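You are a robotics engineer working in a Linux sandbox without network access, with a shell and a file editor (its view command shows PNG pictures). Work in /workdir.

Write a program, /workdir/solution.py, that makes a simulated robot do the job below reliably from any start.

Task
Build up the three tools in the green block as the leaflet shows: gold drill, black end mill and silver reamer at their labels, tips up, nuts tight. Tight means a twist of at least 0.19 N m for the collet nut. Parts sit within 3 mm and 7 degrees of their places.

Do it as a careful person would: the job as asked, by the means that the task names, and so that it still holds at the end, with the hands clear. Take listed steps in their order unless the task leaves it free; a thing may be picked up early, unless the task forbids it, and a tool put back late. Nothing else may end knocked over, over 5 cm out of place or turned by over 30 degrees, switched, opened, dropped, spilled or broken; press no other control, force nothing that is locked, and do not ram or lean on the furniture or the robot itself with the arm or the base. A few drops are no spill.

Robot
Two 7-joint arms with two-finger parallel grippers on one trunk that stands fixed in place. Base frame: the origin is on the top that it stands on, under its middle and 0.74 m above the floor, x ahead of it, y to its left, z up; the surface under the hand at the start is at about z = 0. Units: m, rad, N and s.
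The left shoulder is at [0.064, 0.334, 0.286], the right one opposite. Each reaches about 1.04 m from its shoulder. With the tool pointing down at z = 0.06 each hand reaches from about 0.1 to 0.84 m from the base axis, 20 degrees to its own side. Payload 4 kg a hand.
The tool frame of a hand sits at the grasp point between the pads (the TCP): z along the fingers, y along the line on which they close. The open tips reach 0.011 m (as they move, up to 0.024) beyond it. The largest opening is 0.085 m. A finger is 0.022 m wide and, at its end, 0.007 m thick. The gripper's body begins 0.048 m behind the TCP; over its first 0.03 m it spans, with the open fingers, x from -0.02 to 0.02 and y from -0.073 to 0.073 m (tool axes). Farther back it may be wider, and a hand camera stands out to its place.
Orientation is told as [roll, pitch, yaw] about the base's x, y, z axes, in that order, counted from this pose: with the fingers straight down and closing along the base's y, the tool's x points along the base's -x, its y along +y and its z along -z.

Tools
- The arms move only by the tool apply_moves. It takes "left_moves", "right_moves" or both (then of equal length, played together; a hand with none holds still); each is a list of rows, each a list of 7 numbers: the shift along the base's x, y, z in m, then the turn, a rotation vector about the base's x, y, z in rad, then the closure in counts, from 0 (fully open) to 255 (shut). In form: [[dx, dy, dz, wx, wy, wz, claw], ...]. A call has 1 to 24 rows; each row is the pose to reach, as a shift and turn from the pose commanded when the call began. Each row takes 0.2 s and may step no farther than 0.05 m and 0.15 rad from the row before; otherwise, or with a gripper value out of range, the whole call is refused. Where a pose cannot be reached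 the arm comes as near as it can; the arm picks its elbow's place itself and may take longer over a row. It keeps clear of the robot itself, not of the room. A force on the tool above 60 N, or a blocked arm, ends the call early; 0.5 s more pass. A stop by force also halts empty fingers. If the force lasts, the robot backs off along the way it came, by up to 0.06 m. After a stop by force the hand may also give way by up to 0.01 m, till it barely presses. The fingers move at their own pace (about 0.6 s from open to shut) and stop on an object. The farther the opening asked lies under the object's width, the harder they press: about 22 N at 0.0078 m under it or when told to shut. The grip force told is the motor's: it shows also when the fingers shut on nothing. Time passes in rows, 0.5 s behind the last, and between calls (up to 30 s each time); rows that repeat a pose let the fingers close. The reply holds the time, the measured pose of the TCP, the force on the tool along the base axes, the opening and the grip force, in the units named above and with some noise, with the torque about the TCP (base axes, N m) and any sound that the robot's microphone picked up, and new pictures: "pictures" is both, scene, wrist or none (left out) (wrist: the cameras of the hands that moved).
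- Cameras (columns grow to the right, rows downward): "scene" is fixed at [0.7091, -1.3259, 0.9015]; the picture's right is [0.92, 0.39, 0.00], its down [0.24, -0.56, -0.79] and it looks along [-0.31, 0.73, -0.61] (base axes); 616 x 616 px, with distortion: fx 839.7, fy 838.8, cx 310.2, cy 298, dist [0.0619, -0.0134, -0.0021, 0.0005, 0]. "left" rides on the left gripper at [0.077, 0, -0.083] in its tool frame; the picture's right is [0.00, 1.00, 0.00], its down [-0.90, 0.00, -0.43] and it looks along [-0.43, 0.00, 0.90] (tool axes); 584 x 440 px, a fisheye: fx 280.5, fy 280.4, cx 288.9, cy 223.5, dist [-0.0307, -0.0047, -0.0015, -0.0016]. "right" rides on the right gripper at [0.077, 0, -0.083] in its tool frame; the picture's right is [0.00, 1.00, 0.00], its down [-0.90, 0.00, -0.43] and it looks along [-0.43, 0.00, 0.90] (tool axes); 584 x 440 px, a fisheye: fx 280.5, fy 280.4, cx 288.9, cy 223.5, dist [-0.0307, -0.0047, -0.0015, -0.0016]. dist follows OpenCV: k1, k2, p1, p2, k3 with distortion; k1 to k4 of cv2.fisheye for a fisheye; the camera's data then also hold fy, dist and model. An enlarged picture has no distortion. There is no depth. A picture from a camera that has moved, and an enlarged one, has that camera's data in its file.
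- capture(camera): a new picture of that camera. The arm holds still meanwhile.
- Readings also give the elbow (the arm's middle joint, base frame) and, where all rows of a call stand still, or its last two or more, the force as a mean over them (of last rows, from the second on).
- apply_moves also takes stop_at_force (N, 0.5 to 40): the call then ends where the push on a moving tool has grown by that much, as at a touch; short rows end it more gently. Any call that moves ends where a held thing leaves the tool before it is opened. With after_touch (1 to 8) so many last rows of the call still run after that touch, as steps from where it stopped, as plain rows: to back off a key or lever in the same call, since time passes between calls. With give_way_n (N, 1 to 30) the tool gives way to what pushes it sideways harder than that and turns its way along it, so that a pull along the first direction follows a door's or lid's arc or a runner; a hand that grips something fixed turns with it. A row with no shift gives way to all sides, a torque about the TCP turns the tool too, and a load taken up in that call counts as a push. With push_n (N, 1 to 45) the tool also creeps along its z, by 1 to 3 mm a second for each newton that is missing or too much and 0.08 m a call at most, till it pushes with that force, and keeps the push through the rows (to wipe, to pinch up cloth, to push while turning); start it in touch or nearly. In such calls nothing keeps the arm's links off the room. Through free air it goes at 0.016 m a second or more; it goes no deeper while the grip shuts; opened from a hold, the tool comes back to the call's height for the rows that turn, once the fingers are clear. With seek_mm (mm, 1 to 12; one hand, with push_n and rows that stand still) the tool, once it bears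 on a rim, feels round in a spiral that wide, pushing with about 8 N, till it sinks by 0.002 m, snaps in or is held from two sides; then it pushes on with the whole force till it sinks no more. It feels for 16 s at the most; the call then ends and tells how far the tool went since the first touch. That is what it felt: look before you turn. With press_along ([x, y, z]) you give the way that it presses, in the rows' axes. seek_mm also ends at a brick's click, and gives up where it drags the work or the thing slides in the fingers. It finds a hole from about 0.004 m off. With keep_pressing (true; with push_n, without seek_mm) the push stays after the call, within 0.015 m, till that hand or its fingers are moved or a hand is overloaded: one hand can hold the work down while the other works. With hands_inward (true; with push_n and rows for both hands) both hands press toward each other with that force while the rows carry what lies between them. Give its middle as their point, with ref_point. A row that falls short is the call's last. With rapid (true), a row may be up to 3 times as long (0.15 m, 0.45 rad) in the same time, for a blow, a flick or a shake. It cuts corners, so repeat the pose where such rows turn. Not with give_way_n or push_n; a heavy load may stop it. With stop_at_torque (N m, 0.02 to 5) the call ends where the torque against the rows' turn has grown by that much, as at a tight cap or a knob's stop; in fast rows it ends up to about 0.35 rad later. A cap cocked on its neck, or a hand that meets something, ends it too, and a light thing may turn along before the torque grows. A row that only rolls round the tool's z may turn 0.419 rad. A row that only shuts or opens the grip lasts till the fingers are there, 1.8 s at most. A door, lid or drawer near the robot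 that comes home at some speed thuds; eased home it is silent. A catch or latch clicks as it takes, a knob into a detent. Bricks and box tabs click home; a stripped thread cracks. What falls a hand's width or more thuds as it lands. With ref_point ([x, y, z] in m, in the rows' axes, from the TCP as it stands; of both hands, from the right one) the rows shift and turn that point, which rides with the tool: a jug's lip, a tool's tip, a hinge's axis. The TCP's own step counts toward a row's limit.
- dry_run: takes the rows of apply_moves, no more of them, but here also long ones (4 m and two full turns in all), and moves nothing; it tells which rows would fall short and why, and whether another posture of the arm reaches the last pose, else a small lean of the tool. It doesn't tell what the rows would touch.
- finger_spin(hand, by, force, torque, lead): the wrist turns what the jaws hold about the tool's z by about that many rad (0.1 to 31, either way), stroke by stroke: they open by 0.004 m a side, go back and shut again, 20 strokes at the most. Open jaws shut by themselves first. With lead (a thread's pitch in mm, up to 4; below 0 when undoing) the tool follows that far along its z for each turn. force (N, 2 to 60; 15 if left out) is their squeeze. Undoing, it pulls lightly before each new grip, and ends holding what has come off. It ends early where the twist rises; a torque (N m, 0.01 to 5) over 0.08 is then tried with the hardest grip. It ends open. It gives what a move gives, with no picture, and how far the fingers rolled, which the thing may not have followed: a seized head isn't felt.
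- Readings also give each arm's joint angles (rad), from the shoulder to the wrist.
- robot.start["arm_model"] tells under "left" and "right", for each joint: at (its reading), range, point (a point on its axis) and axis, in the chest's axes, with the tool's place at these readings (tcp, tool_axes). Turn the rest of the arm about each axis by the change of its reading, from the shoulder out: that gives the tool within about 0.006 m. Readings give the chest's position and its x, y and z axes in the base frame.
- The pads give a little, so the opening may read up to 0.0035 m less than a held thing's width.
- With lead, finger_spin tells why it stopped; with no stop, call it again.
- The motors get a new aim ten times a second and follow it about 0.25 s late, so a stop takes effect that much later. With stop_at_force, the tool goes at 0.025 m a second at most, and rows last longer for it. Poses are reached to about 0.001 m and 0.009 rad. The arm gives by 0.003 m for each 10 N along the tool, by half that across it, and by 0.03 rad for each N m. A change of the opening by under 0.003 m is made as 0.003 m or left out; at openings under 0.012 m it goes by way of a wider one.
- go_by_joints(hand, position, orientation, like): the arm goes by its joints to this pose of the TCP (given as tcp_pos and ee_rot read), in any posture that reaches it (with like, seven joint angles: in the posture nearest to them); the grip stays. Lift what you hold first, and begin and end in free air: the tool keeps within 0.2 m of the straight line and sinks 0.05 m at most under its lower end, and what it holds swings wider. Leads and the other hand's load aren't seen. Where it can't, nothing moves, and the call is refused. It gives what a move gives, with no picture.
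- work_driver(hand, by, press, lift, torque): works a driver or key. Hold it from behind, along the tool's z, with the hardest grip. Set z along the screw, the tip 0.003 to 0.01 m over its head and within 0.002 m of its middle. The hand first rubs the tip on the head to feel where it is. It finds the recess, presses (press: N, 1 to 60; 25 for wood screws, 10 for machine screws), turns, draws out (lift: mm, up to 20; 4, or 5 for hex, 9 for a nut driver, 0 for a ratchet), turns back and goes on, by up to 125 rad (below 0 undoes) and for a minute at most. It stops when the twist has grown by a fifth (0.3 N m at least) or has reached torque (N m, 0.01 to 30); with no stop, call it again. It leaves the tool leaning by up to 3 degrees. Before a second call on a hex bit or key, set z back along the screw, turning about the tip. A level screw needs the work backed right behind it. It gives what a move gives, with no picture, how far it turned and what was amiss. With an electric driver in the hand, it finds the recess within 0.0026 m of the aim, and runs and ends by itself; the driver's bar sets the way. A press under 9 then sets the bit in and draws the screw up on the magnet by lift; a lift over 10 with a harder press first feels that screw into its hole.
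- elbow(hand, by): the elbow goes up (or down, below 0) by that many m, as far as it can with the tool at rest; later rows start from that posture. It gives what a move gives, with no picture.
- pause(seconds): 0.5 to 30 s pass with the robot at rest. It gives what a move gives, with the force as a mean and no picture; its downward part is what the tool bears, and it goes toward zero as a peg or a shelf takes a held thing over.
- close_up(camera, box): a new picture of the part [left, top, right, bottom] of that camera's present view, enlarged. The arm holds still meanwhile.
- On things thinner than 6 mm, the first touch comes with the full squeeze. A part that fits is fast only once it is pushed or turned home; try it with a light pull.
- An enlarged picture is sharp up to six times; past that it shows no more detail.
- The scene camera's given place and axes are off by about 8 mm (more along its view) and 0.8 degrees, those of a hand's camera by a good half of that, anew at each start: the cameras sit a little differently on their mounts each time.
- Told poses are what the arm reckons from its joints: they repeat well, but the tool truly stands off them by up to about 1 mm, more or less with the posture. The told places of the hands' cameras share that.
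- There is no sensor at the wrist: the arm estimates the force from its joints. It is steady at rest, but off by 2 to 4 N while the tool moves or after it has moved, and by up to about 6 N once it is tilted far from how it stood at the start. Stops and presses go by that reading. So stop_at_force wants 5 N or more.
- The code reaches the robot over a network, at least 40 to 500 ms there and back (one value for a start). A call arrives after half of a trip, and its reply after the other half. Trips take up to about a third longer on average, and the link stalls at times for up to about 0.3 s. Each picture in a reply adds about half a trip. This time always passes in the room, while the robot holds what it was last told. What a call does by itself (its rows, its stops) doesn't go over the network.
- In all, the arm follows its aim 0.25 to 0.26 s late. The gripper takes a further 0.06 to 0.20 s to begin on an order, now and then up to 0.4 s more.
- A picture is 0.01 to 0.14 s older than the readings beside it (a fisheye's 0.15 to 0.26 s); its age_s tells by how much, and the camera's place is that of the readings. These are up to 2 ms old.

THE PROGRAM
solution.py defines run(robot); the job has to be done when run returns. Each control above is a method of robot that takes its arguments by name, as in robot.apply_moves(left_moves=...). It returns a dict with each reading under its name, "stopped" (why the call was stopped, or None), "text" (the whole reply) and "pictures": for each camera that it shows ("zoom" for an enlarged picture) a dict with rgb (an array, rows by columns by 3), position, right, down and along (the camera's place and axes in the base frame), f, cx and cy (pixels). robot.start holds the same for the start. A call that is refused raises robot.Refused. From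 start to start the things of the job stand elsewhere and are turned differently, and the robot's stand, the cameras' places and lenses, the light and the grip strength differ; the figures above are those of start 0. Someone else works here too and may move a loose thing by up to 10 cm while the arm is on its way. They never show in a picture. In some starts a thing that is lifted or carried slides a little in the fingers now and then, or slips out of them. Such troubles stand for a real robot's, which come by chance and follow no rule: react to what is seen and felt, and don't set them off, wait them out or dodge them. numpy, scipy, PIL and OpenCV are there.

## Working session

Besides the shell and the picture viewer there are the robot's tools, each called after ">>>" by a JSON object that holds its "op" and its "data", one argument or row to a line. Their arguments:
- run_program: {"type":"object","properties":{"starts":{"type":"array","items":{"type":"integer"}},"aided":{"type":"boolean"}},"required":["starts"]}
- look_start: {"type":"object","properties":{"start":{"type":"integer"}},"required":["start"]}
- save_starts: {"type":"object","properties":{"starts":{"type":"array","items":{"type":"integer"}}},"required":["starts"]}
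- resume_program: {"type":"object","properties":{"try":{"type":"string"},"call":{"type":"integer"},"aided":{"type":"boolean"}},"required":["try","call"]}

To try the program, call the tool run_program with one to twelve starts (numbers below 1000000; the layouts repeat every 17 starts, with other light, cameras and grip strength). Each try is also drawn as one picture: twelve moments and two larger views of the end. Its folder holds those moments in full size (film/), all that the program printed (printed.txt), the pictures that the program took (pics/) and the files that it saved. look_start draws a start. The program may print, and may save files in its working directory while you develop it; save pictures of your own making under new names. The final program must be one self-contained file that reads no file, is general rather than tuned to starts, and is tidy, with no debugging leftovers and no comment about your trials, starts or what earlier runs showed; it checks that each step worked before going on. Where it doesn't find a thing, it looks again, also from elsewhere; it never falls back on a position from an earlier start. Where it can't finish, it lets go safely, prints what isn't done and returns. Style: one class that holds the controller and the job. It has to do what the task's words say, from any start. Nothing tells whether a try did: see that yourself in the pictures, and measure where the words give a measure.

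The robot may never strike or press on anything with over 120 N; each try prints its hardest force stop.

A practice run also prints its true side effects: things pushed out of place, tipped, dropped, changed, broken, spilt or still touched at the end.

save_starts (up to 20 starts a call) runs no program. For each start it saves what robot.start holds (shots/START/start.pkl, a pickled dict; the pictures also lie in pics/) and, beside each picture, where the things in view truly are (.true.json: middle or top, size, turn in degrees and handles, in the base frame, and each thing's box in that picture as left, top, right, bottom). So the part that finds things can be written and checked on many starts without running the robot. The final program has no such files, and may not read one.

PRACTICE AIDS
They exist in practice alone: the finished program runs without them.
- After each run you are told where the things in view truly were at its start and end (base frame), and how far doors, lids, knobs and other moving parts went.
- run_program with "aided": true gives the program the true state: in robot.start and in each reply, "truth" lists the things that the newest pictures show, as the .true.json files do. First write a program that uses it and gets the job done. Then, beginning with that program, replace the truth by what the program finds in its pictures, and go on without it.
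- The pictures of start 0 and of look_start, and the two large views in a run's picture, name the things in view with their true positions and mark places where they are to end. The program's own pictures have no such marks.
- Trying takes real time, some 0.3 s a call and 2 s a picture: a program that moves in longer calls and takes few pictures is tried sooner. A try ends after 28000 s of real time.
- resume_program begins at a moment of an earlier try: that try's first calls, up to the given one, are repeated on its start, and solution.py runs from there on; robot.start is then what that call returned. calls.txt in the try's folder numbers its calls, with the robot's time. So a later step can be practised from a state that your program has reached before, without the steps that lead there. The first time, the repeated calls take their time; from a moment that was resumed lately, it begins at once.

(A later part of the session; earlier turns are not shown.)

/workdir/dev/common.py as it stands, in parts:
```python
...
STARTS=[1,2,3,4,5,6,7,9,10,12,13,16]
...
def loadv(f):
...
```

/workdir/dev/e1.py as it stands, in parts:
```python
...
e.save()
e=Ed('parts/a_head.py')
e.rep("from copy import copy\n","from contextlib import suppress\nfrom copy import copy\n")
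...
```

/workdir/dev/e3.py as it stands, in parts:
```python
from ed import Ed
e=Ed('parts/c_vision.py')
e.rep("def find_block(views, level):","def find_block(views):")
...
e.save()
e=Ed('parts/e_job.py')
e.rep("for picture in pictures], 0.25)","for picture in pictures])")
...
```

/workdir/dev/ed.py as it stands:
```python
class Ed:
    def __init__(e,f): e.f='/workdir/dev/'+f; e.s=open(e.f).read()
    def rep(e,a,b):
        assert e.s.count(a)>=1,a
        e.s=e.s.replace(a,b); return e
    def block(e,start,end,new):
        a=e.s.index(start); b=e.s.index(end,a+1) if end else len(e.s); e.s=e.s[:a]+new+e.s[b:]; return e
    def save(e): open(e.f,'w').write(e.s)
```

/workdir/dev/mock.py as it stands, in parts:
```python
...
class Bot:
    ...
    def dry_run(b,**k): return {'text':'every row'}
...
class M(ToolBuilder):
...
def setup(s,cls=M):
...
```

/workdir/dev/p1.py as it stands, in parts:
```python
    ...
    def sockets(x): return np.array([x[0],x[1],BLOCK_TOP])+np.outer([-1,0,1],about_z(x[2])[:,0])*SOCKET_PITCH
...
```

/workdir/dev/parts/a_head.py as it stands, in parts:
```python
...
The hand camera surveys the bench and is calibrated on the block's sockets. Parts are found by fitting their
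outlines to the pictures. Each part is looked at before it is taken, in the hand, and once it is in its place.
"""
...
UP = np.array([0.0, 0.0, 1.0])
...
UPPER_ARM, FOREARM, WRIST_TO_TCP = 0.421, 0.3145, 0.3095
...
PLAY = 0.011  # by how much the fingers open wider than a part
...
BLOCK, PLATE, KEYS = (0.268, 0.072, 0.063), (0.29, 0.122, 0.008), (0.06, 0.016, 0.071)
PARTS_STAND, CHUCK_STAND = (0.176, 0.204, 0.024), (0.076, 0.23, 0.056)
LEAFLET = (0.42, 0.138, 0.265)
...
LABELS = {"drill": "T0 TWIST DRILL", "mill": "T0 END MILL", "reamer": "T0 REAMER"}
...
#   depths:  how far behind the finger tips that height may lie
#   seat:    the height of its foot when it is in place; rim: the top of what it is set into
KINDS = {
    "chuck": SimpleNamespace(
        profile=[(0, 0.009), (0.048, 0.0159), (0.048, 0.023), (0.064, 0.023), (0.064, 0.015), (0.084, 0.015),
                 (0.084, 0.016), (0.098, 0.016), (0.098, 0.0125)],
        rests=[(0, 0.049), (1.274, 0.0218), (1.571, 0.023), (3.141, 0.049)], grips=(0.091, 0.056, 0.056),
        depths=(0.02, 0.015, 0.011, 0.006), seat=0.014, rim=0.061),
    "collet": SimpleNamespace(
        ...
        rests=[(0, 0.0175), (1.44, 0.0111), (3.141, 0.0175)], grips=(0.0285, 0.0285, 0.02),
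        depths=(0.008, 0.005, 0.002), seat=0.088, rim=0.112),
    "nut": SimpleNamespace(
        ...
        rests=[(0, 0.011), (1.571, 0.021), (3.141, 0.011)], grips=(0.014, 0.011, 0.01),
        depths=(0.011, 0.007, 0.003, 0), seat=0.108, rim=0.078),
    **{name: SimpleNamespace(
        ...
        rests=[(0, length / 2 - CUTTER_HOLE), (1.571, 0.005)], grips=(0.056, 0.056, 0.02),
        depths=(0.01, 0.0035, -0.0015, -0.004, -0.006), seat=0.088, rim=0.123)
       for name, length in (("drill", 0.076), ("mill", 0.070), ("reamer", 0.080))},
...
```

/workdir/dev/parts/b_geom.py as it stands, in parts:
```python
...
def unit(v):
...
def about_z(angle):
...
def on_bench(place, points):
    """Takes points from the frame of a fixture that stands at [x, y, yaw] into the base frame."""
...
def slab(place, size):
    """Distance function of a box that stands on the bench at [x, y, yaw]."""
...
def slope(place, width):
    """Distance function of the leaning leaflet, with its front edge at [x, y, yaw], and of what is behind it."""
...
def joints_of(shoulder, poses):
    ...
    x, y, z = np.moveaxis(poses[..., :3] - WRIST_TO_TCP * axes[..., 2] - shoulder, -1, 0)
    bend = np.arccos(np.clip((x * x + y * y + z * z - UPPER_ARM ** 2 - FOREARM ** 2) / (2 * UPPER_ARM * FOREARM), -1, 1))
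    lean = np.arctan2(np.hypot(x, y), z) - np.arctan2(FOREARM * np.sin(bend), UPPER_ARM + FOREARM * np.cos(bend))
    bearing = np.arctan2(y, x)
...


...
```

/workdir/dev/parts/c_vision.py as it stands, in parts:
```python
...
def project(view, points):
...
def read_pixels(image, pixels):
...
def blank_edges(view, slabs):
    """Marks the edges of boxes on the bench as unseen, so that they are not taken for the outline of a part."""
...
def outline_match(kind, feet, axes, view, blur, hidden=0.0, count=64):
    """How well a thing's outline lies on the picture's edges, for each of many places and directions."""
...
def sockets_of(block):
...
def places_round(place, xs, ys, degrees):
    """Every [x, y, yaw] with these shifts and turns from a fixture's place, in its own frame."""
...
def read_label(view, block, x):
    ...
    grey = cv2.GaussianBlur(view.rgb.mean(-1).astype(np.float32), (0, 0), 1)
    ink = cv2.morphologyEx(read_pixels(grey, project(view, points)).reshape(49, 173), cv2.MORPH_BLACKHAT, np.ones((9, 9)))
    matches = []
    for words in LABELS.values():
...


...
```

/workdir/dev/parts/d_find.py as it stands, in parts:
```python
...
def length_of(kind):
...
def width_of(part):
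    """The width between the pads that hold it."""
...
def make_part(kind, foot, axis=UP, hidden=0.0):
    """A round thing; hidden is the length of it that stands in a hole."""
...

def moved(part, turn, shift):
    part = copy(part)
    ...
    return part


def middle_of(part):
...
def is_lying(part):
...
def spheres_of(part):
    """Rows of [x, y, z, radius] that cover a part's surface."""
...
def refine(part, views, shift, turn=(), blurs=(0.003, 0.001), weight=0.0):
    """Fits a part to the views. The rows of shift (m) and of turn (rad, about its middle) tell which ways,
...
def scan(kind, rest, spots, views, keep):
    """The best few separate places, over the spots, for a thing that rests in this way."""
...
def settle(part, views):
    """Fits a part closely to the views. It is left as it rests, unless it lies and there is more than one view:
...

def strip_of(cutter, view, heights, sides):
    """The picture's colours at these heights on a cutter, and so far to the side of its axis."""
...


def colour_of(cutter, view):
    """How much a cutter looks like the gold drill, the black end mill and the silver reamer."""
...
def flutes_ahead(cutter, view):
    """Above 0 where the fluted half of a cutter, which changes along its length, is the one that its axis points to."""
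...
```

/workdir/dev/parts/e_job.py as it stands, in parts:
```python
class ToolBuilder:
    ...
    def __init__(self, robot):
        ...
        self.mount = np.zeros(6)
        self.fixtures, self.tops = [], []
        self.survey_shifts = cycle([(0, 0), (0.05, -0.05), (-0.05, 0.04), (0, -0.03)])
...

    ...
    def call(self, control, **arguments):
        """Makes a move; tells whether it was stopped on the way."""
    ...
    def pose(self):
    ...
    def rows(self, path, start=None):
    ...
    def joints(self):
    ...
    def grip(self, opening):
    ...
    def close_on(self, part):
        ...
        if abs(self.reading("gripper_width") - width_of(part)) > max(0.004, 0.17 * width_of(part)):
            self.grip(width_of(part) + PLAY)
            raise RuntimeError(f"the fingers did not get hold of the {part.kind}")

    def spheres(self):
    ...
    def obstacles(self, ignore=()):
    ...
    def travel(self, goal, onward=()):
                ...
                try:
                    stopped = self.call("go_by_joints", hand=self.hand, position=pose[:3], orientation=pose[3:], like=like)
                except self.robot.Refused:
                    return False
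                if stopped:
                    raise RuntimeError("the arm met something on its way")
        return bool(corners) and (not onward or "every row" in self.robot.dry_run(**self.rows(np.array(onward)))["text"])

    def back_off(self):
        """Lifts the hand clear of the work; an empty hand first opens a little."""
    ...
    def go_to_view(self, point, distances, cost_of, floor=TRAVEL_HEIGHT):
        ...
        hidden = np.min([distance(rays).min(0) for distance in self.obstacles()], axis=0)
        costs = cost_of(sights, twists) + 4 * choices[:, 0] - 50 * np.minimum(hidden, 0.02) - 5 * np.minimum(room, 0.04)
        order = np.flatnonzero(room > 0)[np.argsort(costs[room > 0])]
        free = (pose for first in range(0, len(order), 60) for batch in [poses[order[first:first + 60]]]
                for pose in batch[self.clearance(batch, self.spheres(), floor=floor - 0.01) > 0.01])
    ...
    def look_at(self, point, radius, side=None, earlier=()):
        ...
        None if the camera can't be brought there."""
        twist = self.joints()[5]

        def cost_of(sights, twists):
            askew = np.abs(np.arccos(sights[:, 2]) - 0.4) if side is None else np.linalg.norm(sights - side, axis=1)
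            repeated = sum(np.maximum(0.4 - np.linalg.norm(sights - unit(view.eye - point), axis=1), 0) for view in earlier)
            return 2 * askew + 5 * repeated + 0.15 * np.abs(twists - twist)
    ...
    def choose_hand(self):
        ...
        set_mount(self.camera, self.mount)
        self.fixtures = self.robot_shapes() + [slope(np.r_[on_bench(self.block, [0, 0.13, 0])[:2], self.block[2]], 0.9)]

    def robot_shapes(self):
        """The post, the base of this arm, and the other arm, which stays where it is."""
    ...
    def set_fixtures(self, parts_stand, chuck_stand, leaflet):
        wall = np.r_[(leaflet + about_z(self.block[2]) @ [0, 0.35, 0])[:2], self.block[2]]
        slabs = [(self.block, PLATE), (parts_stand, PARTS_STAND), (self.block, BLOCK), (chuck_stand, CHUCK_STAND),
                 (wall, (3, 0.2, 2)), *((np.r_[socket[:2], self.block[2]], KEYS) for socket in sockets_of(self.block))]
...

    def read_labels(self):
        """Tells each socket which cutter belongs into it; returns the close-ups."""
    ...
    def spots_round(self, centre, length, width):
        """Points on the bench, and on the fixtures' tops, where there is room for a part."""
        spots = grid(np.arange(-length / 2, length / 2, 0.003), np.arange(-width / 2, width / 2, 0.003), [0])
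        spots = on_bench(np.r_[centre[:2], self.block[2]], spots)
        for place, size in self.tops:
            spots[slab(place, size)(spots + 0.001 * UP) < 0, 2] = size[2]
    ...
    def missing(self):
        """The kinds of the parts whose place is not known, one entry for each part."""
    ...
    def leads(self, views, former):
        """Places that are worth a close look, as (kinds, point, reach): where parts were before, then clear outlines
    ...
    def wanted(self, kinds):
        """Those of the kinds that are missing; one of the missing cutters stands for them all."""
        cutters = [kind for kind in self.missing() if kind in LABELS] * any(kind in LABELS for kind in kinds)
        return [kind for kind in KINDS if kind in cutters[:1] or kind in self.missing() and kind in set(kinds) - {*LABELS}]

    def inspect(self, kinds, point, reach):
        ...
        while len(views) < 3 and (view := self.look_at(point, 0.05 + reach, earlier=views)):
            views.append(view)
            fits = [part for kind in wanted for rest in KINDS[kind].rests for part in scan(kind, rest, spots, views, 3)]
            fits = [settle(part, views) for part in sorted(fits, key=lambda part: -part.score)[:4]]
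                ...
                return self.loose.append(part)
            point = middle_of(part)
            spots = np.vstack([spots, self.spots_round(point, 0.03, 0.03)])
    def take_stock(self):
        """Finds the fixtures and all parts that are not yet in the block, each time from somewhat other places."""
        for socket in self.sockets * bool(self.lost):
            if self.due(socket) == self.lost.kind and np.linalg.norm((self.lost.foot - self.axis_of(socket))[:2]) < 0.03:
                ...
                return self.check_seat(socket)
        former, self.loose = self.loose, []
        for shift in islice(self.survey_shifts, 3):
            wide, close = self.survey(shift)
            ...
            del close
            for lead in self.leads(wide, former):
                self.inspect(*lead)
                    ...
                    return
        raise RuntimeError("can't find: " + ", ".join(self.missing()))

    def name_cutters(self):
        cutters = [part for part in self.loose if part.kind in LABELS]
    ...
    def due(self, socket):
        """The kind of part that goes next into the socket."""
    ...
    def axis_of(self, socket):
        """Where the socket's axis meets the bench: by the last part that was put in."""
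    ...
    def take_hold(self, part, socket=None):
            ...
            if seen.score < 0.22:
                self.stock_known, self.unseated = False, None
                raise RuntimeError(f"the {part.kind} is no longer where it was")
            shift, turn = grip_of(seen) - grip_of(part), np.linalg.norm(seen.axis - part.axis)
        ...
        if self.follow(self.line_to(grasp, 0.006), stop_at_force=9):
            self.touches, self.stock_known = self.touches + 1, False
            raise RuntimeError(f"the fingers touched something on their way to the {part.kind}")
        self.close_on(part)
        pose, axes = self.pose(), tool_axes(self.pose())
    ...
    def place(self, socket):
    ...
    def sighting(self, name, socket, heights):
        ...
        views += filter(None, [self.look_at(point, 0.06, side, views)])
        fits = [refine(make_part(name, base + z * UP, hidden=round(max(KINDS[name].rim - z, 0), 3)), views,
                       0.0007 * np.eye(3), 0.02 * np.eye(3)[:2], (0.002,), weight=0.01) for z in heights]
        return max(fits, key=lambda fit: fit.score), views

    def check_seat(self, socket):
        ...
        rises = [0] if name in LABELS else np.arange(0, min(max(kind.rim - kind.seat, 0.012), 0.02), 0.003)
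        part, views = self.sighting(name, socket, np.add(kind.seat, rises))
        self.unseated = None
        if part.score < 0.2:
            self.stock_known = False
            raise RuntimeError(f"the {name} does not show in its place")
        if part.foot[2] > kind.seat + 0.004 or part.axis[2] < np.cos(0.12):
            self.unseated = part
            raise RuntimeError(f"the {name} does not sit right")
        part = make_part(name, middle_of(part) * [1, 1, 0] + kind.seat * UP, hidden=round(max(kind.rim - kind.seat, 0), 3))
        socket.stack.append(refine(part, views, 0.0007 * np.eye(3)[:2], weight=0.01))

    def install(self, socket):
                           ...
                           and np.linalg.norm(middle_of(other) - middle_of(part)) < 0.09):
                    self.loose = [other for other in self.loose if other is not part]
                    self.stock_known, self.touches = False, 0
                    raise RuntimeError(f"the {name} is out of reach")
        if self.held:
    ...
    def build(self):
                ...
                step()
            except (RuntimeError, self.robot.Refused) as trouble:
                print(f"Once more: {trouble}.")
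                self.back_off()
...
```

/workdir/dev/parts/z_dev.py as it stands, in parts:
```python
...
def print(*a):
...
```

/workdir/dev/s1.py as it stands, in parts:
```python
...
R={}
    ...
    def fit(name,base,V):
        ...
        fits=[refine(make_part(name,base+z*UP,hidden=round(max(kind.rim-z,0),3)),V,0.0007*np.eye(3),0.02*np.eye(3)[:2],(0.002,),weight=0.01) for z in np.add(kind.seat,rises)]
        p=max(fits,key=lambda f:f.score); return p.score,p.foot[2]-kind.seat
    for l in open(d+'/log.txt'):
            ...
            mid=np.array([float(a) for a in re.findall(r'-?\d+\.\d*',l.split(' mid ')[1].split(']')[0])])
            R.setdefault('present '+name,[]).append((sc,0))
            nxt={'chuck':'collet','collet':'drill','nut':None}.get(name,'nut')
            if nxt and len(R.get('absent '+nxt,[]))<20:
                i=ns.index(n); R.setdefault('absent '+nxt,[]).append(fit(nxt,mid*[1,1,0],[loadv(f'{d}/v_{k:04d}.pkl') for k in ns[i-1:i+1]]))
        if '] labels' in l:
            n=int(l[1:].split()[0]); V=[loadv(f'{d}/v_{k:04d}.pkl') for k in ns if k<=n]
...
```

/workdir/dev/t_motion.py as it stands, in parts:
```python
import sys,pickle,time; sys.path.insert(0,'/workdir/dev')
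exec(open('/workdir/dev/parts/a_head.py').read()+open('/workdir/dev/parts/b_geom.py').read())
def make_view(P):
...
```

```bash
cd /workdir/dev; python3 - <<'E'
s=open('s1.py').read()
s=s.replace("return p.score,p.foot[2]-kind.seat","return np.mean([outline_match(name,p.foot[None],p.axis[None],v,.002,p.hidden and round(p.hidden+.007,3))[0] for v in V]),p.foot[2]-kind.seat")
s=s.replace("R.setdefault('present '+name,[]).append((sc,0))","i=ns.index(n)\n            if name!='nut': R.setdefault('present '+name,[]).append(fit(name,mid*[1,1,0],[loadv(f'{d}/v_{k:04d}.pkl') for k in ns[i-1:i+1]]))")
open('s4.py','w').write(s)
E
(python3 s4.py 0 > /tmp/o0.txt 2>&1 & python3 s4.py 1 > /tmp/o1.txt 2>&1; wait); cat /tmp/o0.txt /tmp/o1.txt | sort | cut -c1-60
```

```text
absent chuck 26 [-0.04 -0.01  0.2   0.25  0.28] 0.012 [-0.04
absent chuck 28 [-0.05 -0.03  0.21  0.26  0.27] 0.0028 [-0.0
absent collet 12 [0.   0.05 0.15 0.17 0.17] -0.0008 [0.   0.
absent collet 15 [0.   0.08 0.16 0.18 0.2 ] -0.0027 [0.   0.
absent drill 11 [-0.6  -0.54 -0.35 -0.04  0.13] -0.0003 [-0.
absent drill 9 [-0.48 -0.43 -0.29 -0.23 -0.22] 0.0003 [-0.48
absent nut 6 [0.04 0.05 0.08 0.11 0.11] -0.0001 [0.04 0.07 0
absent nut 9 [0.09 0.1  0.13 0.22 0.23] -0.0002 [0.09 0.11 0
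present chuck 12 [0.61 0.63 0.74 0.82 0.84] -0.0003 [0.61 0.
present chuck 15 [0.66 0.67 0.74 0.8  0.82] 0.0003 [0.66 0.6
present collet 11 [0.45 0.46 0.55 0.61 0.63] 0.001 [0.45 0.4
present collet 9 [0.5  0.5  0.56 0.65 0.67] 0.0016 [0.5  0.5
present drill 2 [0.27 0.27 0.34 0.41 0.42] -0.0001 [0.27 0.4
present drill 3 [0.2  0.21 0.36 0.46 0.47] -0.0009 [0.2  0.3
present mill 2 [0.22 0.23 0.27 0.32 0.32] 0.0 [0.22 0.32]
present mill 3 [0.22 0.23 0.36 0.37 0.37] 0.0 [0.22 0.36 0.3
present reamer 2 [0.14 0.15 0.2  0.26 0.26] -0.0003 [0.14 0.
present reamer 3 [0.23 0.23 0.24 0.3  0.31] 0.0004 [0.23 0.2
```

```bash
cd /workdir/dev; python3 - <<'E'
from ed import Ed
e=Ed('parts/a_head.py')
e.rep("outlines to the pictures. Each part is looked at before it is taken, in the hand, and once it is in its place.","outlines to the pictures. Each part is looked at just before it is taken, and again once it is in its place.")
e.rep("#   seat:    the height of its foot when it is in place; rim: the top of what it is set into\n","#   seat:    the height of its foot when it is in place; rim: the top of what it is set into\n#   crown:   the height on it above which it looks unlike that rim; clear: how well its crown must show there\n")
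e.rep("seat=0.014, rim=0.061)","seat=0.014, rim=0.061, crown=0.047, clear=0.45)")
e.rep("seat=0.088, rim=0.112)","seat=0.088, rim=0.112, crown=0.031, clear=0.3)")
e.rep("seat=0.108, rim=0.078)","seat=0.108, rim=0.078, crown=0.0, clear=0.28)")
e.rep("seat=0.088, rim=0.123)","seat=0.088, rim=0.123, crown=0.035, clear=0.5)")
e.save()

e=Ed('parts/b_geom.py')
e.rep('''    bend = np.arccos(np.clip((x * x + y * y + z * z - UPPER_ARM ** 2 - FOREARM ** 2) / (2 * UPPER_ARM * FOREARM), -1, 1))
''','''    stretch = (x * x + y * y + z * z - UPPER_ARM ** 2 - FOREARM ** 2) / (2 * UPPER_ARM * FOREARM)
    bend = np.arccos(np.clip(stretch, -1, 1))
''').save()
e=Ed('parts/c_vision.py')
e.rep('''    ink = cv2.morphologyEx(read_pixels(grey, project(view, points)).reshape(49, 173), cv2.MORPH_BLACKHAT, np.ones((9, 9)))
''','''    label = read_pixels(grey, project(view, points)).reshape(49, 173)
    ink = cv2.morphologyEx(label, cv2.MORPH_BLACKHAT, np.ones((9, 9)))
''').save()
e=Ed('parts/d_find.py')
e.rep('''def strip_of(''','''def certainty(part):
    """Its score, less what an empty hole alone would give a standing cutter."""
    return part.score - 0.14 * bool(part.hidden)


def strip_of(''')
e.s+='''

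def tip_ahead(cutter, views):
    """The lying cutter, turned end for end if its flutes show at its foot."""
    if sum(flutes_ahead(cutter, view) for view in views) > 0:
        return cutter
    turned = make_part(cutter.kind, cutter.foot + length_of(cutter.kind) * cutter.axis, -cutter.axis)
    return settle(refine(turned, views, 0.004 * turned.axis), views)
'''
e.save()

e=Ed('parts/e_job.py')
e.rep("self.fixtures, self.tops = [], []","self.fixtures, self.slabs = [], []")
e.rep('''                try:
                    stopped = self.call("go_by_joints", hand=self.hand, position=pose[:3], orientation=pose[3:], like=like)
                except self.robot.Refused:
                    return False
                if stopped:
                    raise RuntimeError("the arm met something on its way")
        return bool(corners) and (not onward or "every row" in self.robot.dry_run(**self.rows(np.array(onward)))["text"])
''','''                try:
                    if self.call("go_by_joints", hand=self.hand, position=pose[:3], orientation=pose[3:], like=like):
                        raise RuntimeError("the arm met something on its way")
                except self.robot.Refused:
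                    return False
        if corners and onward:
            return "every row" in self.robot.dry_run(**self.rows(np.array(onward)))["text"]
        return bool(corners)
''')
e.rep('''        costs = cost_of(sights, twists) + 4 * choices[:, 0] - 50 * np.minimum(hidden, 0.02) - 5 * np.minimum(room, 0.04)
''','''        costs = cost_of(sights, twists) + 4 * choices[:, 0]
        costs -= 50 * np.minimum(hidden, 0.02) + 5 * np.minimum(room, 0.04)
''')
e.rep('''        twist = self.joints()[5]
''','''        twist, used = self.joints()[5], [unit(view.eye - point) for view in earlier]
''')
e.rep("repeated = sum(np.maximum(0.4 - np.linalg.norm(sights - unit(view.eye - point), axis=1), 0) for view in earlier)","repeated = sum(np.maximum(0.4 - np.linalg.norm(sights - sight, axis=1), 0) for sight in used)")
e.rep('''        self.fixtures = self.robot_shapes() + [slope(np.r_[on_bench(self.block, [0, 0.13, 0])[:2], self.block[2]], 0.9)]
''','''        self.fixtures = self.robot_shapes() + [slope(places_round(self.block, [0], [0.13], [0])[0], 0.9)]
''')
e.block('''        slabs = [(self.block, PLATE)''','''    def read_labels''','''        self.slabs = [(self.block, PLATE), (parts_stand, PARTS_STAND), (self.block, BLOCK), (chuck_stand, CHUCK_STAND)]
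        self.fixtures = self.robot_shapes() + [slab(*each) for each in self.slabs]
        self.fixtures += [slab(np.r_[socket[:2], self.block[2]], KEYS) for socket in sockets_of(self.block)]
        self.fixtures += [slab(wall, (3, 0.2, 2)), slope(leaflet, LEAFLET[0] + 0.02)]

''')
e.rep('''        """Points on the bench, and on the fixtures' tops, where there is room for a part."""''','''        """Points on the bench, and on the fixtures' tops, where there is room for a part.
        Only one that has fallen can be on the block or on the chucks' stand."""''')
e.rep("for place, size in self.tops:","for place, size in self.slabs[:4 if self.lost else 2]:")
e.rep('''        cutters = [kind for kind in self.missing() if kind in LABELS] * any(kind in LABELS for kind in kinds)
        return [kind for kind in KINDS if kind in cutters[:1] or kind in self.missing() and kind in set(kinds) - {*LABELS}]
''','''        missing = self.missing()
        cutters = [kind for kind in missing if kind in LABELS] * any(kind in LABELS for kind in kinds)
        return [kind for kind in KINDS if kind in cutters[:1] or kind in missing and kind in set(kinds) - set(LABELS)]
''')
e.block('''            views.append(view)
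            fits = [part for kind''','''            point = middle_of(part)''','''            views.append(blank_edges(view, self.slabs))
            fits = [part for kind in wanted for rest in KINDS[kind].rests for part in scan(kind, rest, spots, views, 3)]
            fits = [settle(part, views) for part in sorted(fits, key=certainty)[-4:]]
            part = max(filter(self.has_room, fits), key=certainty, default=None)
            if not part or certainty(part) < 0.18 and (reach > 0.02 or len(views) > 1):
                return
            if certainty(part) > 0.29 and len(views) > 1 or certainty(part) > 0.41 and not is_lying(part):
                if part.kind in LABELS:
                    part = tip_ahead(part, views) if is_lying(part) else part
                    part.colours = colour_of(part, view)
                return self.loose.append(part)
''')
e.block('''        for socket in self.sockets * bool(self.lost):''','''        former, self.loose''','''        for socket in self.sockets if self.lost else ():
            if np.linalg.norm((self.lost.foot - self.axis_of(socket))[:2]) < 0.03 and self.due(socket) == self.lost.kind:
                self.lost.foot, self.stock_known = -UP, True
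                return self.check_seat(socket)
''')
e.rep('''            for lead in self.leads(wide, former):''','''            for lead in self.leads([blank_edges(view, self.slabs) for view in wide] if self.lost else wide, former):''') if 0 else None
e.rep('''        raise RuntimeError("can't find: " + ", ".join(self.missing()))''','''        raise LookupError("can't find: " + ", ".join(self.missing()))''')
e.rep("for shift in islice(self.survey_shifts, 3):","for shift in islice(self.survey_shifts, 4):")
e.rep('''    def name_cutters(self):''','''    def forget(self, part):
        """Has the part searched for anew."""
        self.loose, self.stock_known = [other for other in self.loose if other is not part], False

    def name_cutters(self):''')
e.rep('''                self.stock_known, self.unseated = False, None
                raise RuntimeError(f"the {part.kind} is no longer where it was")''','''                self.forget(part)
                self.unseated = None
                raise RuntimeError(f"the {part.kind} is no longer where it was")''')
e.rep('''            self.touches, self.stock_known = self.touches + 1, False
            raise RuntimeError(f"the fingers touched something on their way to the {part.kind}")
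        self.close_on(part)''','''            self.touches += 1
            self.forget(part)
            raise RuntimeError(f"the fingers touched something on their way to the {part.kind}")
        self.close_on(part)''')
e.rep('''            self.grip(width_of(part) + PLAY)
            raise RuntimeError(f"the fingers did not get hold''','''            self.grip(width_of(part) + PLAY)
            self.forget(part)
            raise RuntimeError(f"the fingers did not get hold''')
e.rep('''                    self.loose = [other for other in self.loose if other is not part]
                    self.stock_known, self.touches = False, 0
''','''                    self.touches = 0
                    self.forget(part)
''')
e.block('''        part, views = self.sighting(name, socket, np.add(kind.seat, rises))''','''        if part.foot[2] > kind.seat + 0.004''','''        self.unseated = None
        for _ in range(2):
            part, views = self.sighting(name, socket, np.add(kind.seat, rises))
            crown = [outline_match(name, part.foot[None], part.axis[None], view, 0.002, kind.crown) for view in views]
            if np.mean(crown) > kind.clear:
                break
        else:
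            self.lost, self.stock_known = make_part(name, -UP), False
            raise RuntimeError(f"the {name} does not show in its place")
''')
e.rep('''        part = make_part(name, middle_of(part) * [1, 1, 0] + kind.seat * UP, hidden=round(max(kind.rim - kind.seat, 0), 3))
''','''        part = set_in(name, middle_of(part), kind.seat)
''')
e.rep('''        fits = [refine(make_part(name, base + z * UP, hidden=round(max(KINDS[name].rim - z, 0), 3)), views,
                       0.0007 * np.eye(3), 0.02 * np.eye(3)[:2], (0.002,), weight=0.01) for z in heights]
''','''        fits = [refine(set_in(name, base, height), views, 0.0007 * np.eye(3), 0.02 * np.eye(3)[:2], (0.002,), 0.01)
                for height in heights]
''')
e.rep("        except (RuntimeError, self.robot.Refused) as trouble:\n            print(f\"Stopped","        except (RuntimeError, LookupError, self.robot.Refused) as trouble:\n            print(f\"Stopped")
e.save()
e=Ed('parts/d_find.py')
e.rep('''def moved(part''','''def set_in(kind, place, height):
    """A part that stands in the block over this place, with its foot so high."""
    return make_part(kind, [*place[:2], height], hidden=round(max(KINDS[kind].rim - height, 0), 3))


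def moved(part''').save()
E
cd ..; ./build.sh final; awk 'length>120{print FNR": "length}' solution.py; python3 -m pyflakes solution.py 2>&1 | head; cat dev/mock.py | head -70
```

```text
1484 solution.py
1063: 121
python3.13: No module named pyflakes
"""kinematic mock: planner feasibility"""
from common import *
import json
LOOK=int(os.environ.get("LOOK",0))
cal=pickle.load(open('cal.pkl','rb')); fix=pickle.load(open('fix.pkl','rb'))
HEAD={(4,'chuck'):[-135],(5,'collet'):[40],(16,'collet'):[-44],(10,'chuck'):[-93]}
def head(s,t):
    if s==9: return -2 if t['yaw']==85 else 44
    return HEAD[s,NAME[t['name']]][0]
def true_parts(s):
    P=[]
    for t in truths(load(s)):
        if t['name'] not in NAME: continue
        k=NAME[t['name']]; tilt=np.radians(t['tilt']); ax=about_z(np.radians(head(s,t)))@[np.sin(tilt),0,np.cos(tilt)] if t['tilt']>5 else UP
        c=np.array(t['centre'])
        c[2]=min(KINDS[k].rests,key=lambda r:abs(r[0]-tilt))[1]+(0.024 if c[2]>.03 and k!='chuck' else 0)
        p=make_part(k,c-ax*length_of(k)/2,ax,0.018 if k in LABELS else 0.)
        p.score=1; P.append(p)
    return P
class Refused(Exception): pass
class Bot:
    Refused=Refused
    def __init__(b,s): b.start=pickle.load(open(f'/workdir/shots/{s}/start.pkl','rb')); b.t=0; b.n=0; b.log=[]
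    def dry_run(b,**k): return {'text':'every row'}
    def elbow(b,**k): return {}
    def go_by_joints(b,hand,position,orientation,like):
        b.t+=2.5; b.n+=1; b.g=getattr(b,'g',0)+1
        return {hand+'_tcp_pos':position,hand+'_ee_rot':orientation,'stopped':None}
    def apply_moves(b,**k):
        J=b.J; rows=np.array(k[J.hand+'_moves']); p=J.pose(); assert 1<=len(rows)<=24
        st=np.diff(rows[:,:3],axis=0,prepend=[[0,0,0]]); R=Rotation.from_rotvec(np.vstack([[0,0,0],rows[:,3:6]])); dr=(R[1:]*R[:-1].inv())
        rv=dr.as_rotvec(); z=tool_axes(p)[:,2]; roll=np.linalg.norm(np.cross(rv,z),axis=1)<1e-3
        if np.linalg.norm(st,axis=1).max()>.05 or (dr.magnitude()>np.where(roll,.419,.15)).any(): raise Refused(f'step {np.linalg.norm(st,axis=1).max()} {dr.magnitude().max()}')
        A=R[-1].as_matrix()@tool_axes(p); e=Rotation.from_matrix(A@FINGERS_DOWN).as_euler('xyz')
        b.t+=.2*len(rows)+.7+(np.linalg.norm(st,axis=1).sum()/.025 if 'stop_at_force' in k else 0); b.n+=1
        w=FULL_OPENING-rows[-1,6]*METRES_PER_COUNT
        if rows[-1,6]>250: w=J.mockw
        return {J.hand+'_tcp_pos':p[:3]+rows[-1,:3],J.hand+'_ee_rot':e,J.hand+'_gripper_width':w,'stopped':None,J.hand+'_torque':[0,0,0.3*(rows[-1,6]>250)]}
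import common
common.refine=lambda part,*a,**k: SimpleNamespace(**dict(vars(part),score=1))
class M(ToolBuilder):
    def close_up(J,point,r):
        px,d=J.pixel_of(point)
        if not(20<px[0]<564 and 20<px[1]<420): print('      out of view',px)
        return None
    def sighting(J,name,socket,h):
        p=make_part(name,J.axis_of(socket)+(KINDS[name].seat if len(socket.stack)<4 else .102)*UP); p.score=1; return p,[]
    def take_hold(J,part,socket=None):
        J.mockw=width_of(part)
        if not super().take_hold(part,socket): return False
        P=J.taken_from
        J.note+=' '+f'{part.kind} at {middle_of(part)[:2].round(2)} tilt {np.degrees(np.arccos(part.axis[2])):.0f} rp {np.degrees(P[3:5]).round()} lean {np.degrees(np.arctan2(J.held.axis[0],-J.held.axis[2])):.0f} gap {1e3*J.clearance(P[None],hand_spheres(J.mockw+PLAY))[0]:.1f}'
        return True
    def come_round(J,socket,part,*a):
        J.mockw=width_of(part); st=super().come_round(socket,part,*a); J.note2+=f' stroke lean {np.degrees(st[0,4]):.0f} n {len(st)}'; return st
    def set_down(J,s):
        super().set_down(s); J.note+=f' -> down {middle_of(J.loose[-1]).round(2)} rp {np.degrees(J.pose()[3:5]).round()}'
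    def drag_out(J,c):
        r=super().drag_out(c); J.note+=f' -> drag {r} {middle_of(J.loose[-1]).round(2)}'; return r
    def place(J,s):
        super().place(s)
        if not s.stack: J.unseated=make_part('chuck',J.axis_of(s)+.022*UP)
    def come_over(J,socket):
        if not super().come_over(socket): return False
        r=J.placings(J.held,socket,J.pose()[5:])[0]
        J.note2=f" drop {1e3*(moved(J.held,tool_axes(r[0]),r[0,:3]).foot[2]-KINDS[J.held.kind].seat):.1f} room {room_of(joints_of(J.shoulder,r[0])):.3f}"
        return True
def setup(s,cls=M):
    b=Bot(s); J=cls(b); b.J=J; J.block=cal[s][:3]; J.hand='left' if J.block[1]>0 else 'right'; J.shoulder=SHOULDERS[J.hand]
    J.camera=make_view(b.start['pictures'][J.hand]); (eye,axes),pose=J.camera.told,J.pose(); J.camera.told=(eye-pose[:3])@tool_axes(pose),axes@tool_axes(pose); set_mount(J.camera,J.mount)
```

```bash
cd /workdir/dev; sed -n 70,100p mock.py; python3 - <<'E'
from ed import Ed
e=Ed('mock.py')
e.rep("if np.linalg.norm(st,axis=1).max()>.05 or (dr.magnitude()>np.where(roll,.419,.15)).any()","if np.linalg.norm(st,axis=1).max()>.05 or (dr.magnitude()>np.where(k.get('rapid',0),.45,np.where(roll,.419,.15))).any()")
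e.rep("p.score=1; return p,[]","p.score=1; return p,[None]")
e.rep("class M(ToolBuilder):","common.outline_match=lambda *a: 1\nclass M(ToolBuilder):").save()
e=Ed('parts/e_job.py')
e.rep('''            if np.linalg.norm((self.lost.foot - self.axis_of(socket))[:2]) < 0.03 and self.due(socket) == self.lost.kind:
''','''            if self.due(socket) == self.lost.kind and np.hypot(*(self.lost.foot - self.axis_of(socket))[:2]) < 0.03:
''').save()
E
time python3 mock.py 3 9 2>&1 | cut -c1-170 | tail -42
```

```text
    J.camera=make_view(b.start['pictures'][J.hand]); (eye,axes),pose=J.camera.told,J.pose(); J.camera.told=(eye-pose[:3])@tool_axes(pose),axes@tool_axes(pose); set_mount(J.camera,J.mount)
    F=fix[s]; leaflet=F['leaflet']; wall=np.r_[(leaflet+about_z(J.block[2])@[0,0.35,0])[:2],J.block[2]]
    J.tops=[(J.block,PLATE),(F['collet stand'],PARTS_STAND)]
    J.fixtures=J.robot_shapes()+[slab(p,z) for p,z in J.tops]+[slab(J.block,BLOCK),slab(J.block,(2*SOCKET_PITCH+.06,.016,BLOCK[2]+KEY_HEIGHT)),slab(F['blue holder stand'],CHUCK_STAND),slope(leaflet,LEAFLET[0]+.02),slab(wall,(3,.2,2))]
    J.loose=true_parts(s); J.stock_known=True
    for so in J.sockets: so.cutter=list(LABELS)[round(so.x/SOCKET_PITCH)+1]
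    return J
if __name__=='__main__':
  for s in [int(a) for a in sys.argv[1:]] or STARTS:
    J=setup(s); print('== start',s,J.hand); t0=time.time()
    for p in J.loose*LOOK:
        try: J.look_at(middle_of(p),.06)
        except RuntimeError as e: print('  look',p.kind,p.foot,e)
    print('  looks: sim',round(J.robot.t),'cpu',round(time.time()-t0))
    for k in range(40):
        step=J.next_step()
        if not step: break
        t0=time.time(); s0=J.robot.t; J.note=J.note2=''; so=step.args[0]
        try:
            step(); print(f'  {so.x:+.2f}',J.note,J.note2,f'[sim {J.robot.t-s0:.0f} cpu {time.time()-t0:.1f}]')
        except (RuntimeError,Refused) as e:
            print(f'  {so.x:+.2f} FAIL',J.due(so),e,J.note,J.note2); k=J.due(so)
            if k: so.stack.append(make_part(k,J.axis_of(so)+KINDS[k].seat*UP))
            else: so.tight=True
            J.held=None; J.stock_known=True; J.back_off()
    print('  total sim',round(J.robot.t),'calls',J.robot.n,'gos',J.robot.g,flush=True)
== start 3 left
  looks: sim 0 cpu 0
  +0.00  chuck at [0.45 0.24] tilt 0 rp [0. 0.] lean 0 gap 38.4  drop -0.0 room 0.026 stroke lean 0 n 22 [sim 76 cpu 1.6]
  -0.10  chuck at [0.25 0.52] tilt 0 rp [0. 0.] lean 0 gap 72.4  drop -0.0 room 0.041 stroke lean 0 n 22 [sim 78 cpu 1.5]
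  +0.10  chuck at [0.24 0.37] tilt 0 rp [ -0. -10.] lean -10 gap 45.0  drop -0.0 room 0.023 stroke lean 0 n 16 [sim 74 cpu 1.1]
  +0.00  collet at [0.2  0.43] tilt 0 rp [ -0. -20.] lean -20 gap 18.4  drop 7.5 room 0.087 [sim 33 cpu 1.0]
  -0.10  collet at [0.41 0.18] tilt 0 rp [ -0. -10.] lean -10 gap 19.9  drop 6.1 room 0.051 [sim 30 cpu 0.5]
  +0.10  collet at [0.18 0.33] tilt 0 rp [ -0. -30.] lean -30 gap 17.3  drop 8.6 room 0.086 [sim 32 cpu 0.7]
  +0.00  mill at [0.15 0.07] tilt 0 rp [-0. -0.] lean -0 gap 20.0  drop 0.0 room 0.052 [sim 39 cpu 1.1]
  -0.10  drill at [0.09 0.12] tilt 0 rp [ -0. -10.] lean -10 gap 18.1  drop 0.0 room 0.081 [sim 36 cpu 2.0]
  +0.10  reamer at [0.04 0.17] tilt 0 rp [  0. -20.] lean -20 gap 14.5  drop 0.0 room 0.072 [sim 38 cpu 1.9]
  +0.00  nut at [0.11 0.03] tilt 0 rp [-0. -0.] lean -0 gap 4.9  drop 0.0 room 0.038 [sim 37 cpu 1.9]
  +0.00   stroke lean 0 n 22 [sim 100 cpu 0.2]
  -0.10  nut at [0.06 0.08] tilt 0 rp [-0.  0.] lean 0 gap 4.9  drop 0.0 room 0.050 [sim 43 cpu 2.2]
  -0.10   stroke lean 0 n 22 [sim 100 cpu 0.3]
  +0.10  nut at [0.   0.13] tilt 0 rp [ -0. -10.] lean -10 gap 3.3  drop 0.0 room 0.035 [sim 43 cpu 1.5]
  +0.10   stroke lean 0 n 16 [sim 113 cpu 0.2]
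  total sim 872 calls 421 gos 56
== start 9 right
  looks: sim 0 cpu 0
  +0.00  chuck at [ 0.16 -0.33] tilt 0 rp [ -0. -30.] lean -30 gap 30.8  drop -0.0 room 0.080 stroke lean 0 n 22 [sim 76 cpu 1.1]
  -0.10  chuck at [ 0.24 -0.06] tilt 73 rp [-20. -21.] lean 50 gap 1.1 -> down [ 0.51 -0.61  0.05] rp [ 0. 50.]  [sim 39 cpu 8.8]
  -0.10  chuck at [ 0.51 -0.61] tilt 0 rp [0. 0.] lean 0 gap 72.4  drop -0.0 room 0.001 stroke lean 0 n 22 [sim 84 cpu 0.9]
  +0.10  chuck at [ 0.4  -0.21] tilt 73 rp [10. 22.] lean -50 gap 2.5 -> down [ 0.36 -0.17  0.05] rp [  0. -50.]  [sim 41 cpu 12.4]
  +0.10  chuck at [ 0.36 -0.17] tilt 0 rp [-0.  0.] lean 0 gap 40.6  drop -0.0 room 0.041 stroke lean 0 n 22 [sim 79 cpu 0.9]
  +0.00  collet at [ 0.66 -0.52] tilt 0 rp [-0.  0.] lean 0 gap 21.5  drop 4.5 room 0.041 [sim 36 cpu 1.0]
  -0.10  collet at [ 0.36 -0.56] tilt 0 rp [-0.  0.] lean 0 gap 21.5  drop 4.5 room 0.016 [sim 32 cpu 0.9]
  +0.10  collet at [ 0.24 -0.33] tilt 0 rp [ -0. -20.] lean -20 gap 2.2  drop 7.5 room 0.082 [sim 30 cpu 0.6]
  +0.00  mill at [ 0.55 -0.36] tilt 0 rp [-0.  0.] lean 0 gap 18.2  drop 0.0 room 0.052 [sim 29 cpu 0.5]
  -0.10  drill at [ 0.5  -0.41] tilt 0 rp [-0.  0.] lean 0 gap 19.1  drop 0.0 room 0.029 [sim 28 cpu 0.5]
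  +0.10  reamer at [ 0.45 -0.46] tilt 0 rp [-0. -0.] lean -0 gap 20.6  drop 0.0 room 0.060 [sim 28 cpu 0.5]
  +0.00  nut at [ 0.59 -0.4 ] tilt 0 rp [-0.  0.] lean 0 gap 4.9  drop 0.0 room 0.039 [sim 34 cpu 1.1]
  +0.00   stroke lean 0 n 22 [sim 100 cpu 0.2]
  -0.10  nut at [ 0.49 -0.5 ] tilt 0 rp [-0. -0.] lean -0 gap 4.9  drop 0.0 room 0.014 [sim 36 cpu 1.0]
  -0.10   stroke lean 0 n 22 [sim 100 cpu 0.2]
  +0.10  nut at [ 0.54 -0.45] tilt 0 rp [-0.  0.] lean 0 gap 4.9  drop 0.0 room 0.051 [sim 36 cpu 0.9]
  +0.10   stroke lean 0 n 22 [sim 100 cpu 0.2]
  total sim 907 calls 416 gos 49
real	0m49.997s
user	0m48.928s
sys	0m0.172s
```

```bash
cd /workdir/dev; python3 - <<'E'
from ed import Ed
e=Ed('mock.py')
e.block("    F=fix[s]; leaflet","    J.loose=true_parts","    F=fix[s]; J.set_fixtures(F['collet stand'],F['blue holder stand'],F['leaflet'])\n").save()
E
cat > mc.py <<'E'
from mock import *
def scene(seed):
    r=np.random.default_rng(seed); s=STARTS[seed%len(STARTS)]; J=setup(s); level=int(r.integers(4)); done=int(r.integers(3))
    for L in range(level+1):
        for so in J.sockets[:3 if L<level else done]:
            k=J.due(so); p=next(p for p in J.loose if p.kind==k); J.loose=[q for q in J.loose if q is not p]; so.stack.append(set_in(k,J.axis_of(so),KINDS[k].seat)); so.tight=L==3
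    so=J.sockets[done]; k=J.due(so); p=next(p for p in J.loose if p.kind==k); J.loose=[q for q in J.loose if q is not p]
    J.lost=p; R=KINDS[k].rests
    W={'chuck':[.1,.65,.2,.05],'collet':[.1,.8,.1],'nut':[.4,.3,.3]}.get(k,[0,1])
    edge=on_bench(J.block,[0,-.26,0]); nrm=about_z(J.block[2])[:,1]
    while 1:
        tilt,h=R[r.choice(len(R),p=W)]; start=p.foot+r.uniform(0,1)*(J.axis_of(so)-p.foot); way=about_z(r.uniform(0,7))[:,0]
        z=max([0]+[sz[2] for pl,sz in J.slabs if slab(pl,sz)(start*[1,1,0]+.001*UP)<0])
        if z>.03 and r.uniform()<.8: continue
        head=np.cross(way,UP)*r.choice([-1,1]); ax=head*np.sin(tilt)+UP*np.cos(tilt); last=None
        for d in np.arange(0,r.exponential(.05)+.001,.002):
            mid=(start+d*way)*[1,1,0]; z=min(z,max([0]+[sz[2] for pl,sz in J.slabs if slab(pl,sz)(mid+.001*UP)<0]))
            q=make_part(k,mid+(z+h)*UP-ax*length_of(k)/2,ax); S=spheres_of(q)
            if min(f(S[:,:3]).min() for f in J.obstacles())<0.0015:
                if last is not None or d==0: break
            else: last=q
        if last is not None and (middle_of(last)-edge)@nrm>0: break
    last.score=1; J.loose.append(last); J.lost=None
    # the other parts of this kind are not of interest
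    for q in J.loose[:-1]:
        if q.kind==k: q.spare=True
    return J,so,last,s
def trial(seed):
    J,so,p,s=scene(seed); n=len(so.stack); k=p.kind; J.note=J.note2=''; t0=time.time()
    J.loose=[q for q in J.loose if not getattr(q,'spare',0)]
    gap=min(f(spheres_of(p)[:,:3]+.004*UP*0).min() for f in J.obstacles([p]))-.003
    head=f'{seed} L{s} {k} tilt {np.degrees(np.arccos(p.axis[2])):.0f} at {((middle_of(p)-J.block*[1,1,0])@about_z(J.block[2])).round(3)} gap {1e3*gap:.0f}'
    for i in range(6):
        try: J.install(so)
        except (RuntimeError,Refused) as e: return False,head+f' FAIL {e} {J.note}'
        if len(so.stack)>n: return True,head+f' ok steps {i+1} cpu {time.time()-t0:.0f}'
    return False,head+' LOOP '+J.note[:300]
if __name__=='__main__':
    for seed in eval(sys.argv[1]): print(trial(seed)[1],flush=True)
E
(timeout 560 python3 mc.py "range(0,160,2)" > /tmp/o0.txt 2>&1 & timeout 560 python3 mc.py "range(1,160,2)" > /tmp/o1.txt 2>&1; wait); cat /tmp/o0.txt /tmp/o1.txt | grep -c " ok "; cat /tmp/o0.txt /tmp/o1.txt | grep -v " ok " | cut -c1-200
```

```text
130
6 L7 collet tilt 83 at [0.124 0.046 0.019] gap -0 FAIL the collet is out of reach 
68 L10 collet tilt 83 at [-0.034  0.052  0.019] gap -1 FAIL the collet is out of reach 
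78 L7 drill tilt 90 at [ 0.039 -0.023  0.068] gap -0 FAIL the drill is out of reach 
108 L1 chuck tilt 73 at [-0.02  -0.023  0.085] gap -1 FAIL the chuck is out of reach  -> drag False [ 0.27 -0.27  0.08]
110 L3 reamer tilt 90 at [ 0.137 -0.032  0.013] gap 0 FAIL the reamer is out of reach 
120 L1 collet tilt 83 at [-0.018  0.061  0.019] gap 1 FAIL the collet is out of reach 
122 L3 nut tilt 90 at [0.16  0.011 0.045] gap 2 FAIL the nut is out of reach 
128 L10 drill tilt 90 at [-0.05  -0.     0.068] gap 1 FAIL the drill is out of reach 
130 L13 drill tilt 90 at [ 0.167 -0.041  0.005] gap -1 FAIL the drill is out of reach 
146 L3 nut tilt 90 at [0.159 0.009 0.045] gap 2 FAIL the nut is out of reach 
150 L7 mill tilt 90 at [0.134 0.016 0.068] gap 1 FAIL the mill is out of reach 
154 L13 collet tilt 180 at [ 0.199 -0.061  0.018] gap -1 FAIL the collet is out of reach 
9 L12 collet tilt 83 at [ 0.236 -0.116  0.011] gap -1 FAIL the collet is out of reach 
19 L9 drill tilt 90 at [0.035 0.025 0.068] gap -1 FAIL the drill is out of reach 
21 L12 collet tilt 83 at [ 0.12  -0.049  0.019] gap -1 FAIL the collet is out of reach 
23 L16 chuck tilt 73 at [-0.217 -0.029  0.022] gap -1 FAIL the chuck is out of reach  -> drag False [0.43 0.51 0.02]
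47 L16 chuck tilt 90 at [-0.066 -0.017  0.086] gap -1 FAIL the chuck is out of reach  -> drag False [0.33 0.4  0.09]
57 L12 chuck tilt 73 at [0.044 0.017 0.085] gap -1 FAIL the chuck is out of reach  -> drag False [ 0.34 -0.29  0.08]
61 L2 collet tilt 83 at [ 0.072 -0.059  0.019] gap 1 FAIL the collet is out of reach 
67 L9 nut tilt 90 at [0.158 0.027 0.045] gap 2 FAIL the nut is out of reach 
69 L12 chuck tilt 73 at [-0.091 -0.088  0.022] gap 8 FAIL the chuck is out of reach  -> drag False [ 0.17 -0.27  0.02]
77 L6 chuck tilt 73 at [-0.179  0.152  0.022] gap -0 FAIL the chuck is out of reach  -> drag False [ 0.28 -0.03  0.02]
81 L12 chuck tilt 73 at [-0.1   -0.058  0.03 ] gap -1 FAIL the chuck is out of reach  -> drag False [ 0.19 -0.24  0.03]
91 L9 mill tilt 90 at [0.039 0.022 0.068] gap -1 FAIL the mill is out of reach 
95 L16 collet tilt 83 at [-0.02   0.06   0.019] gap 0 FAIL the collet is out of reach 
119 L16 collet tilt 83 at [0.067 0.06  0.019] gap 1 FAIL the collet is out of reach 
129 L12 drill tilt 90 at [-0.061 -0.003  0.068] gap 0 FAIL the drill is out of reach 
145 L2 drill tilt 90 at [-0.043  0.009  0.068] gap -1 FAIL the drill is out of reach 
149 L6 collet tilt 83 at [ 0.011 -0.079  0.011] gap 3 FAIL the collet is out of reach 
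157 L2 chuck tilt 90 at [-0.104 -0.072  0.023] gap -1 FAIL the chuck is out of reach  -> drag False [ 0.21 -0.28  0.02]
```

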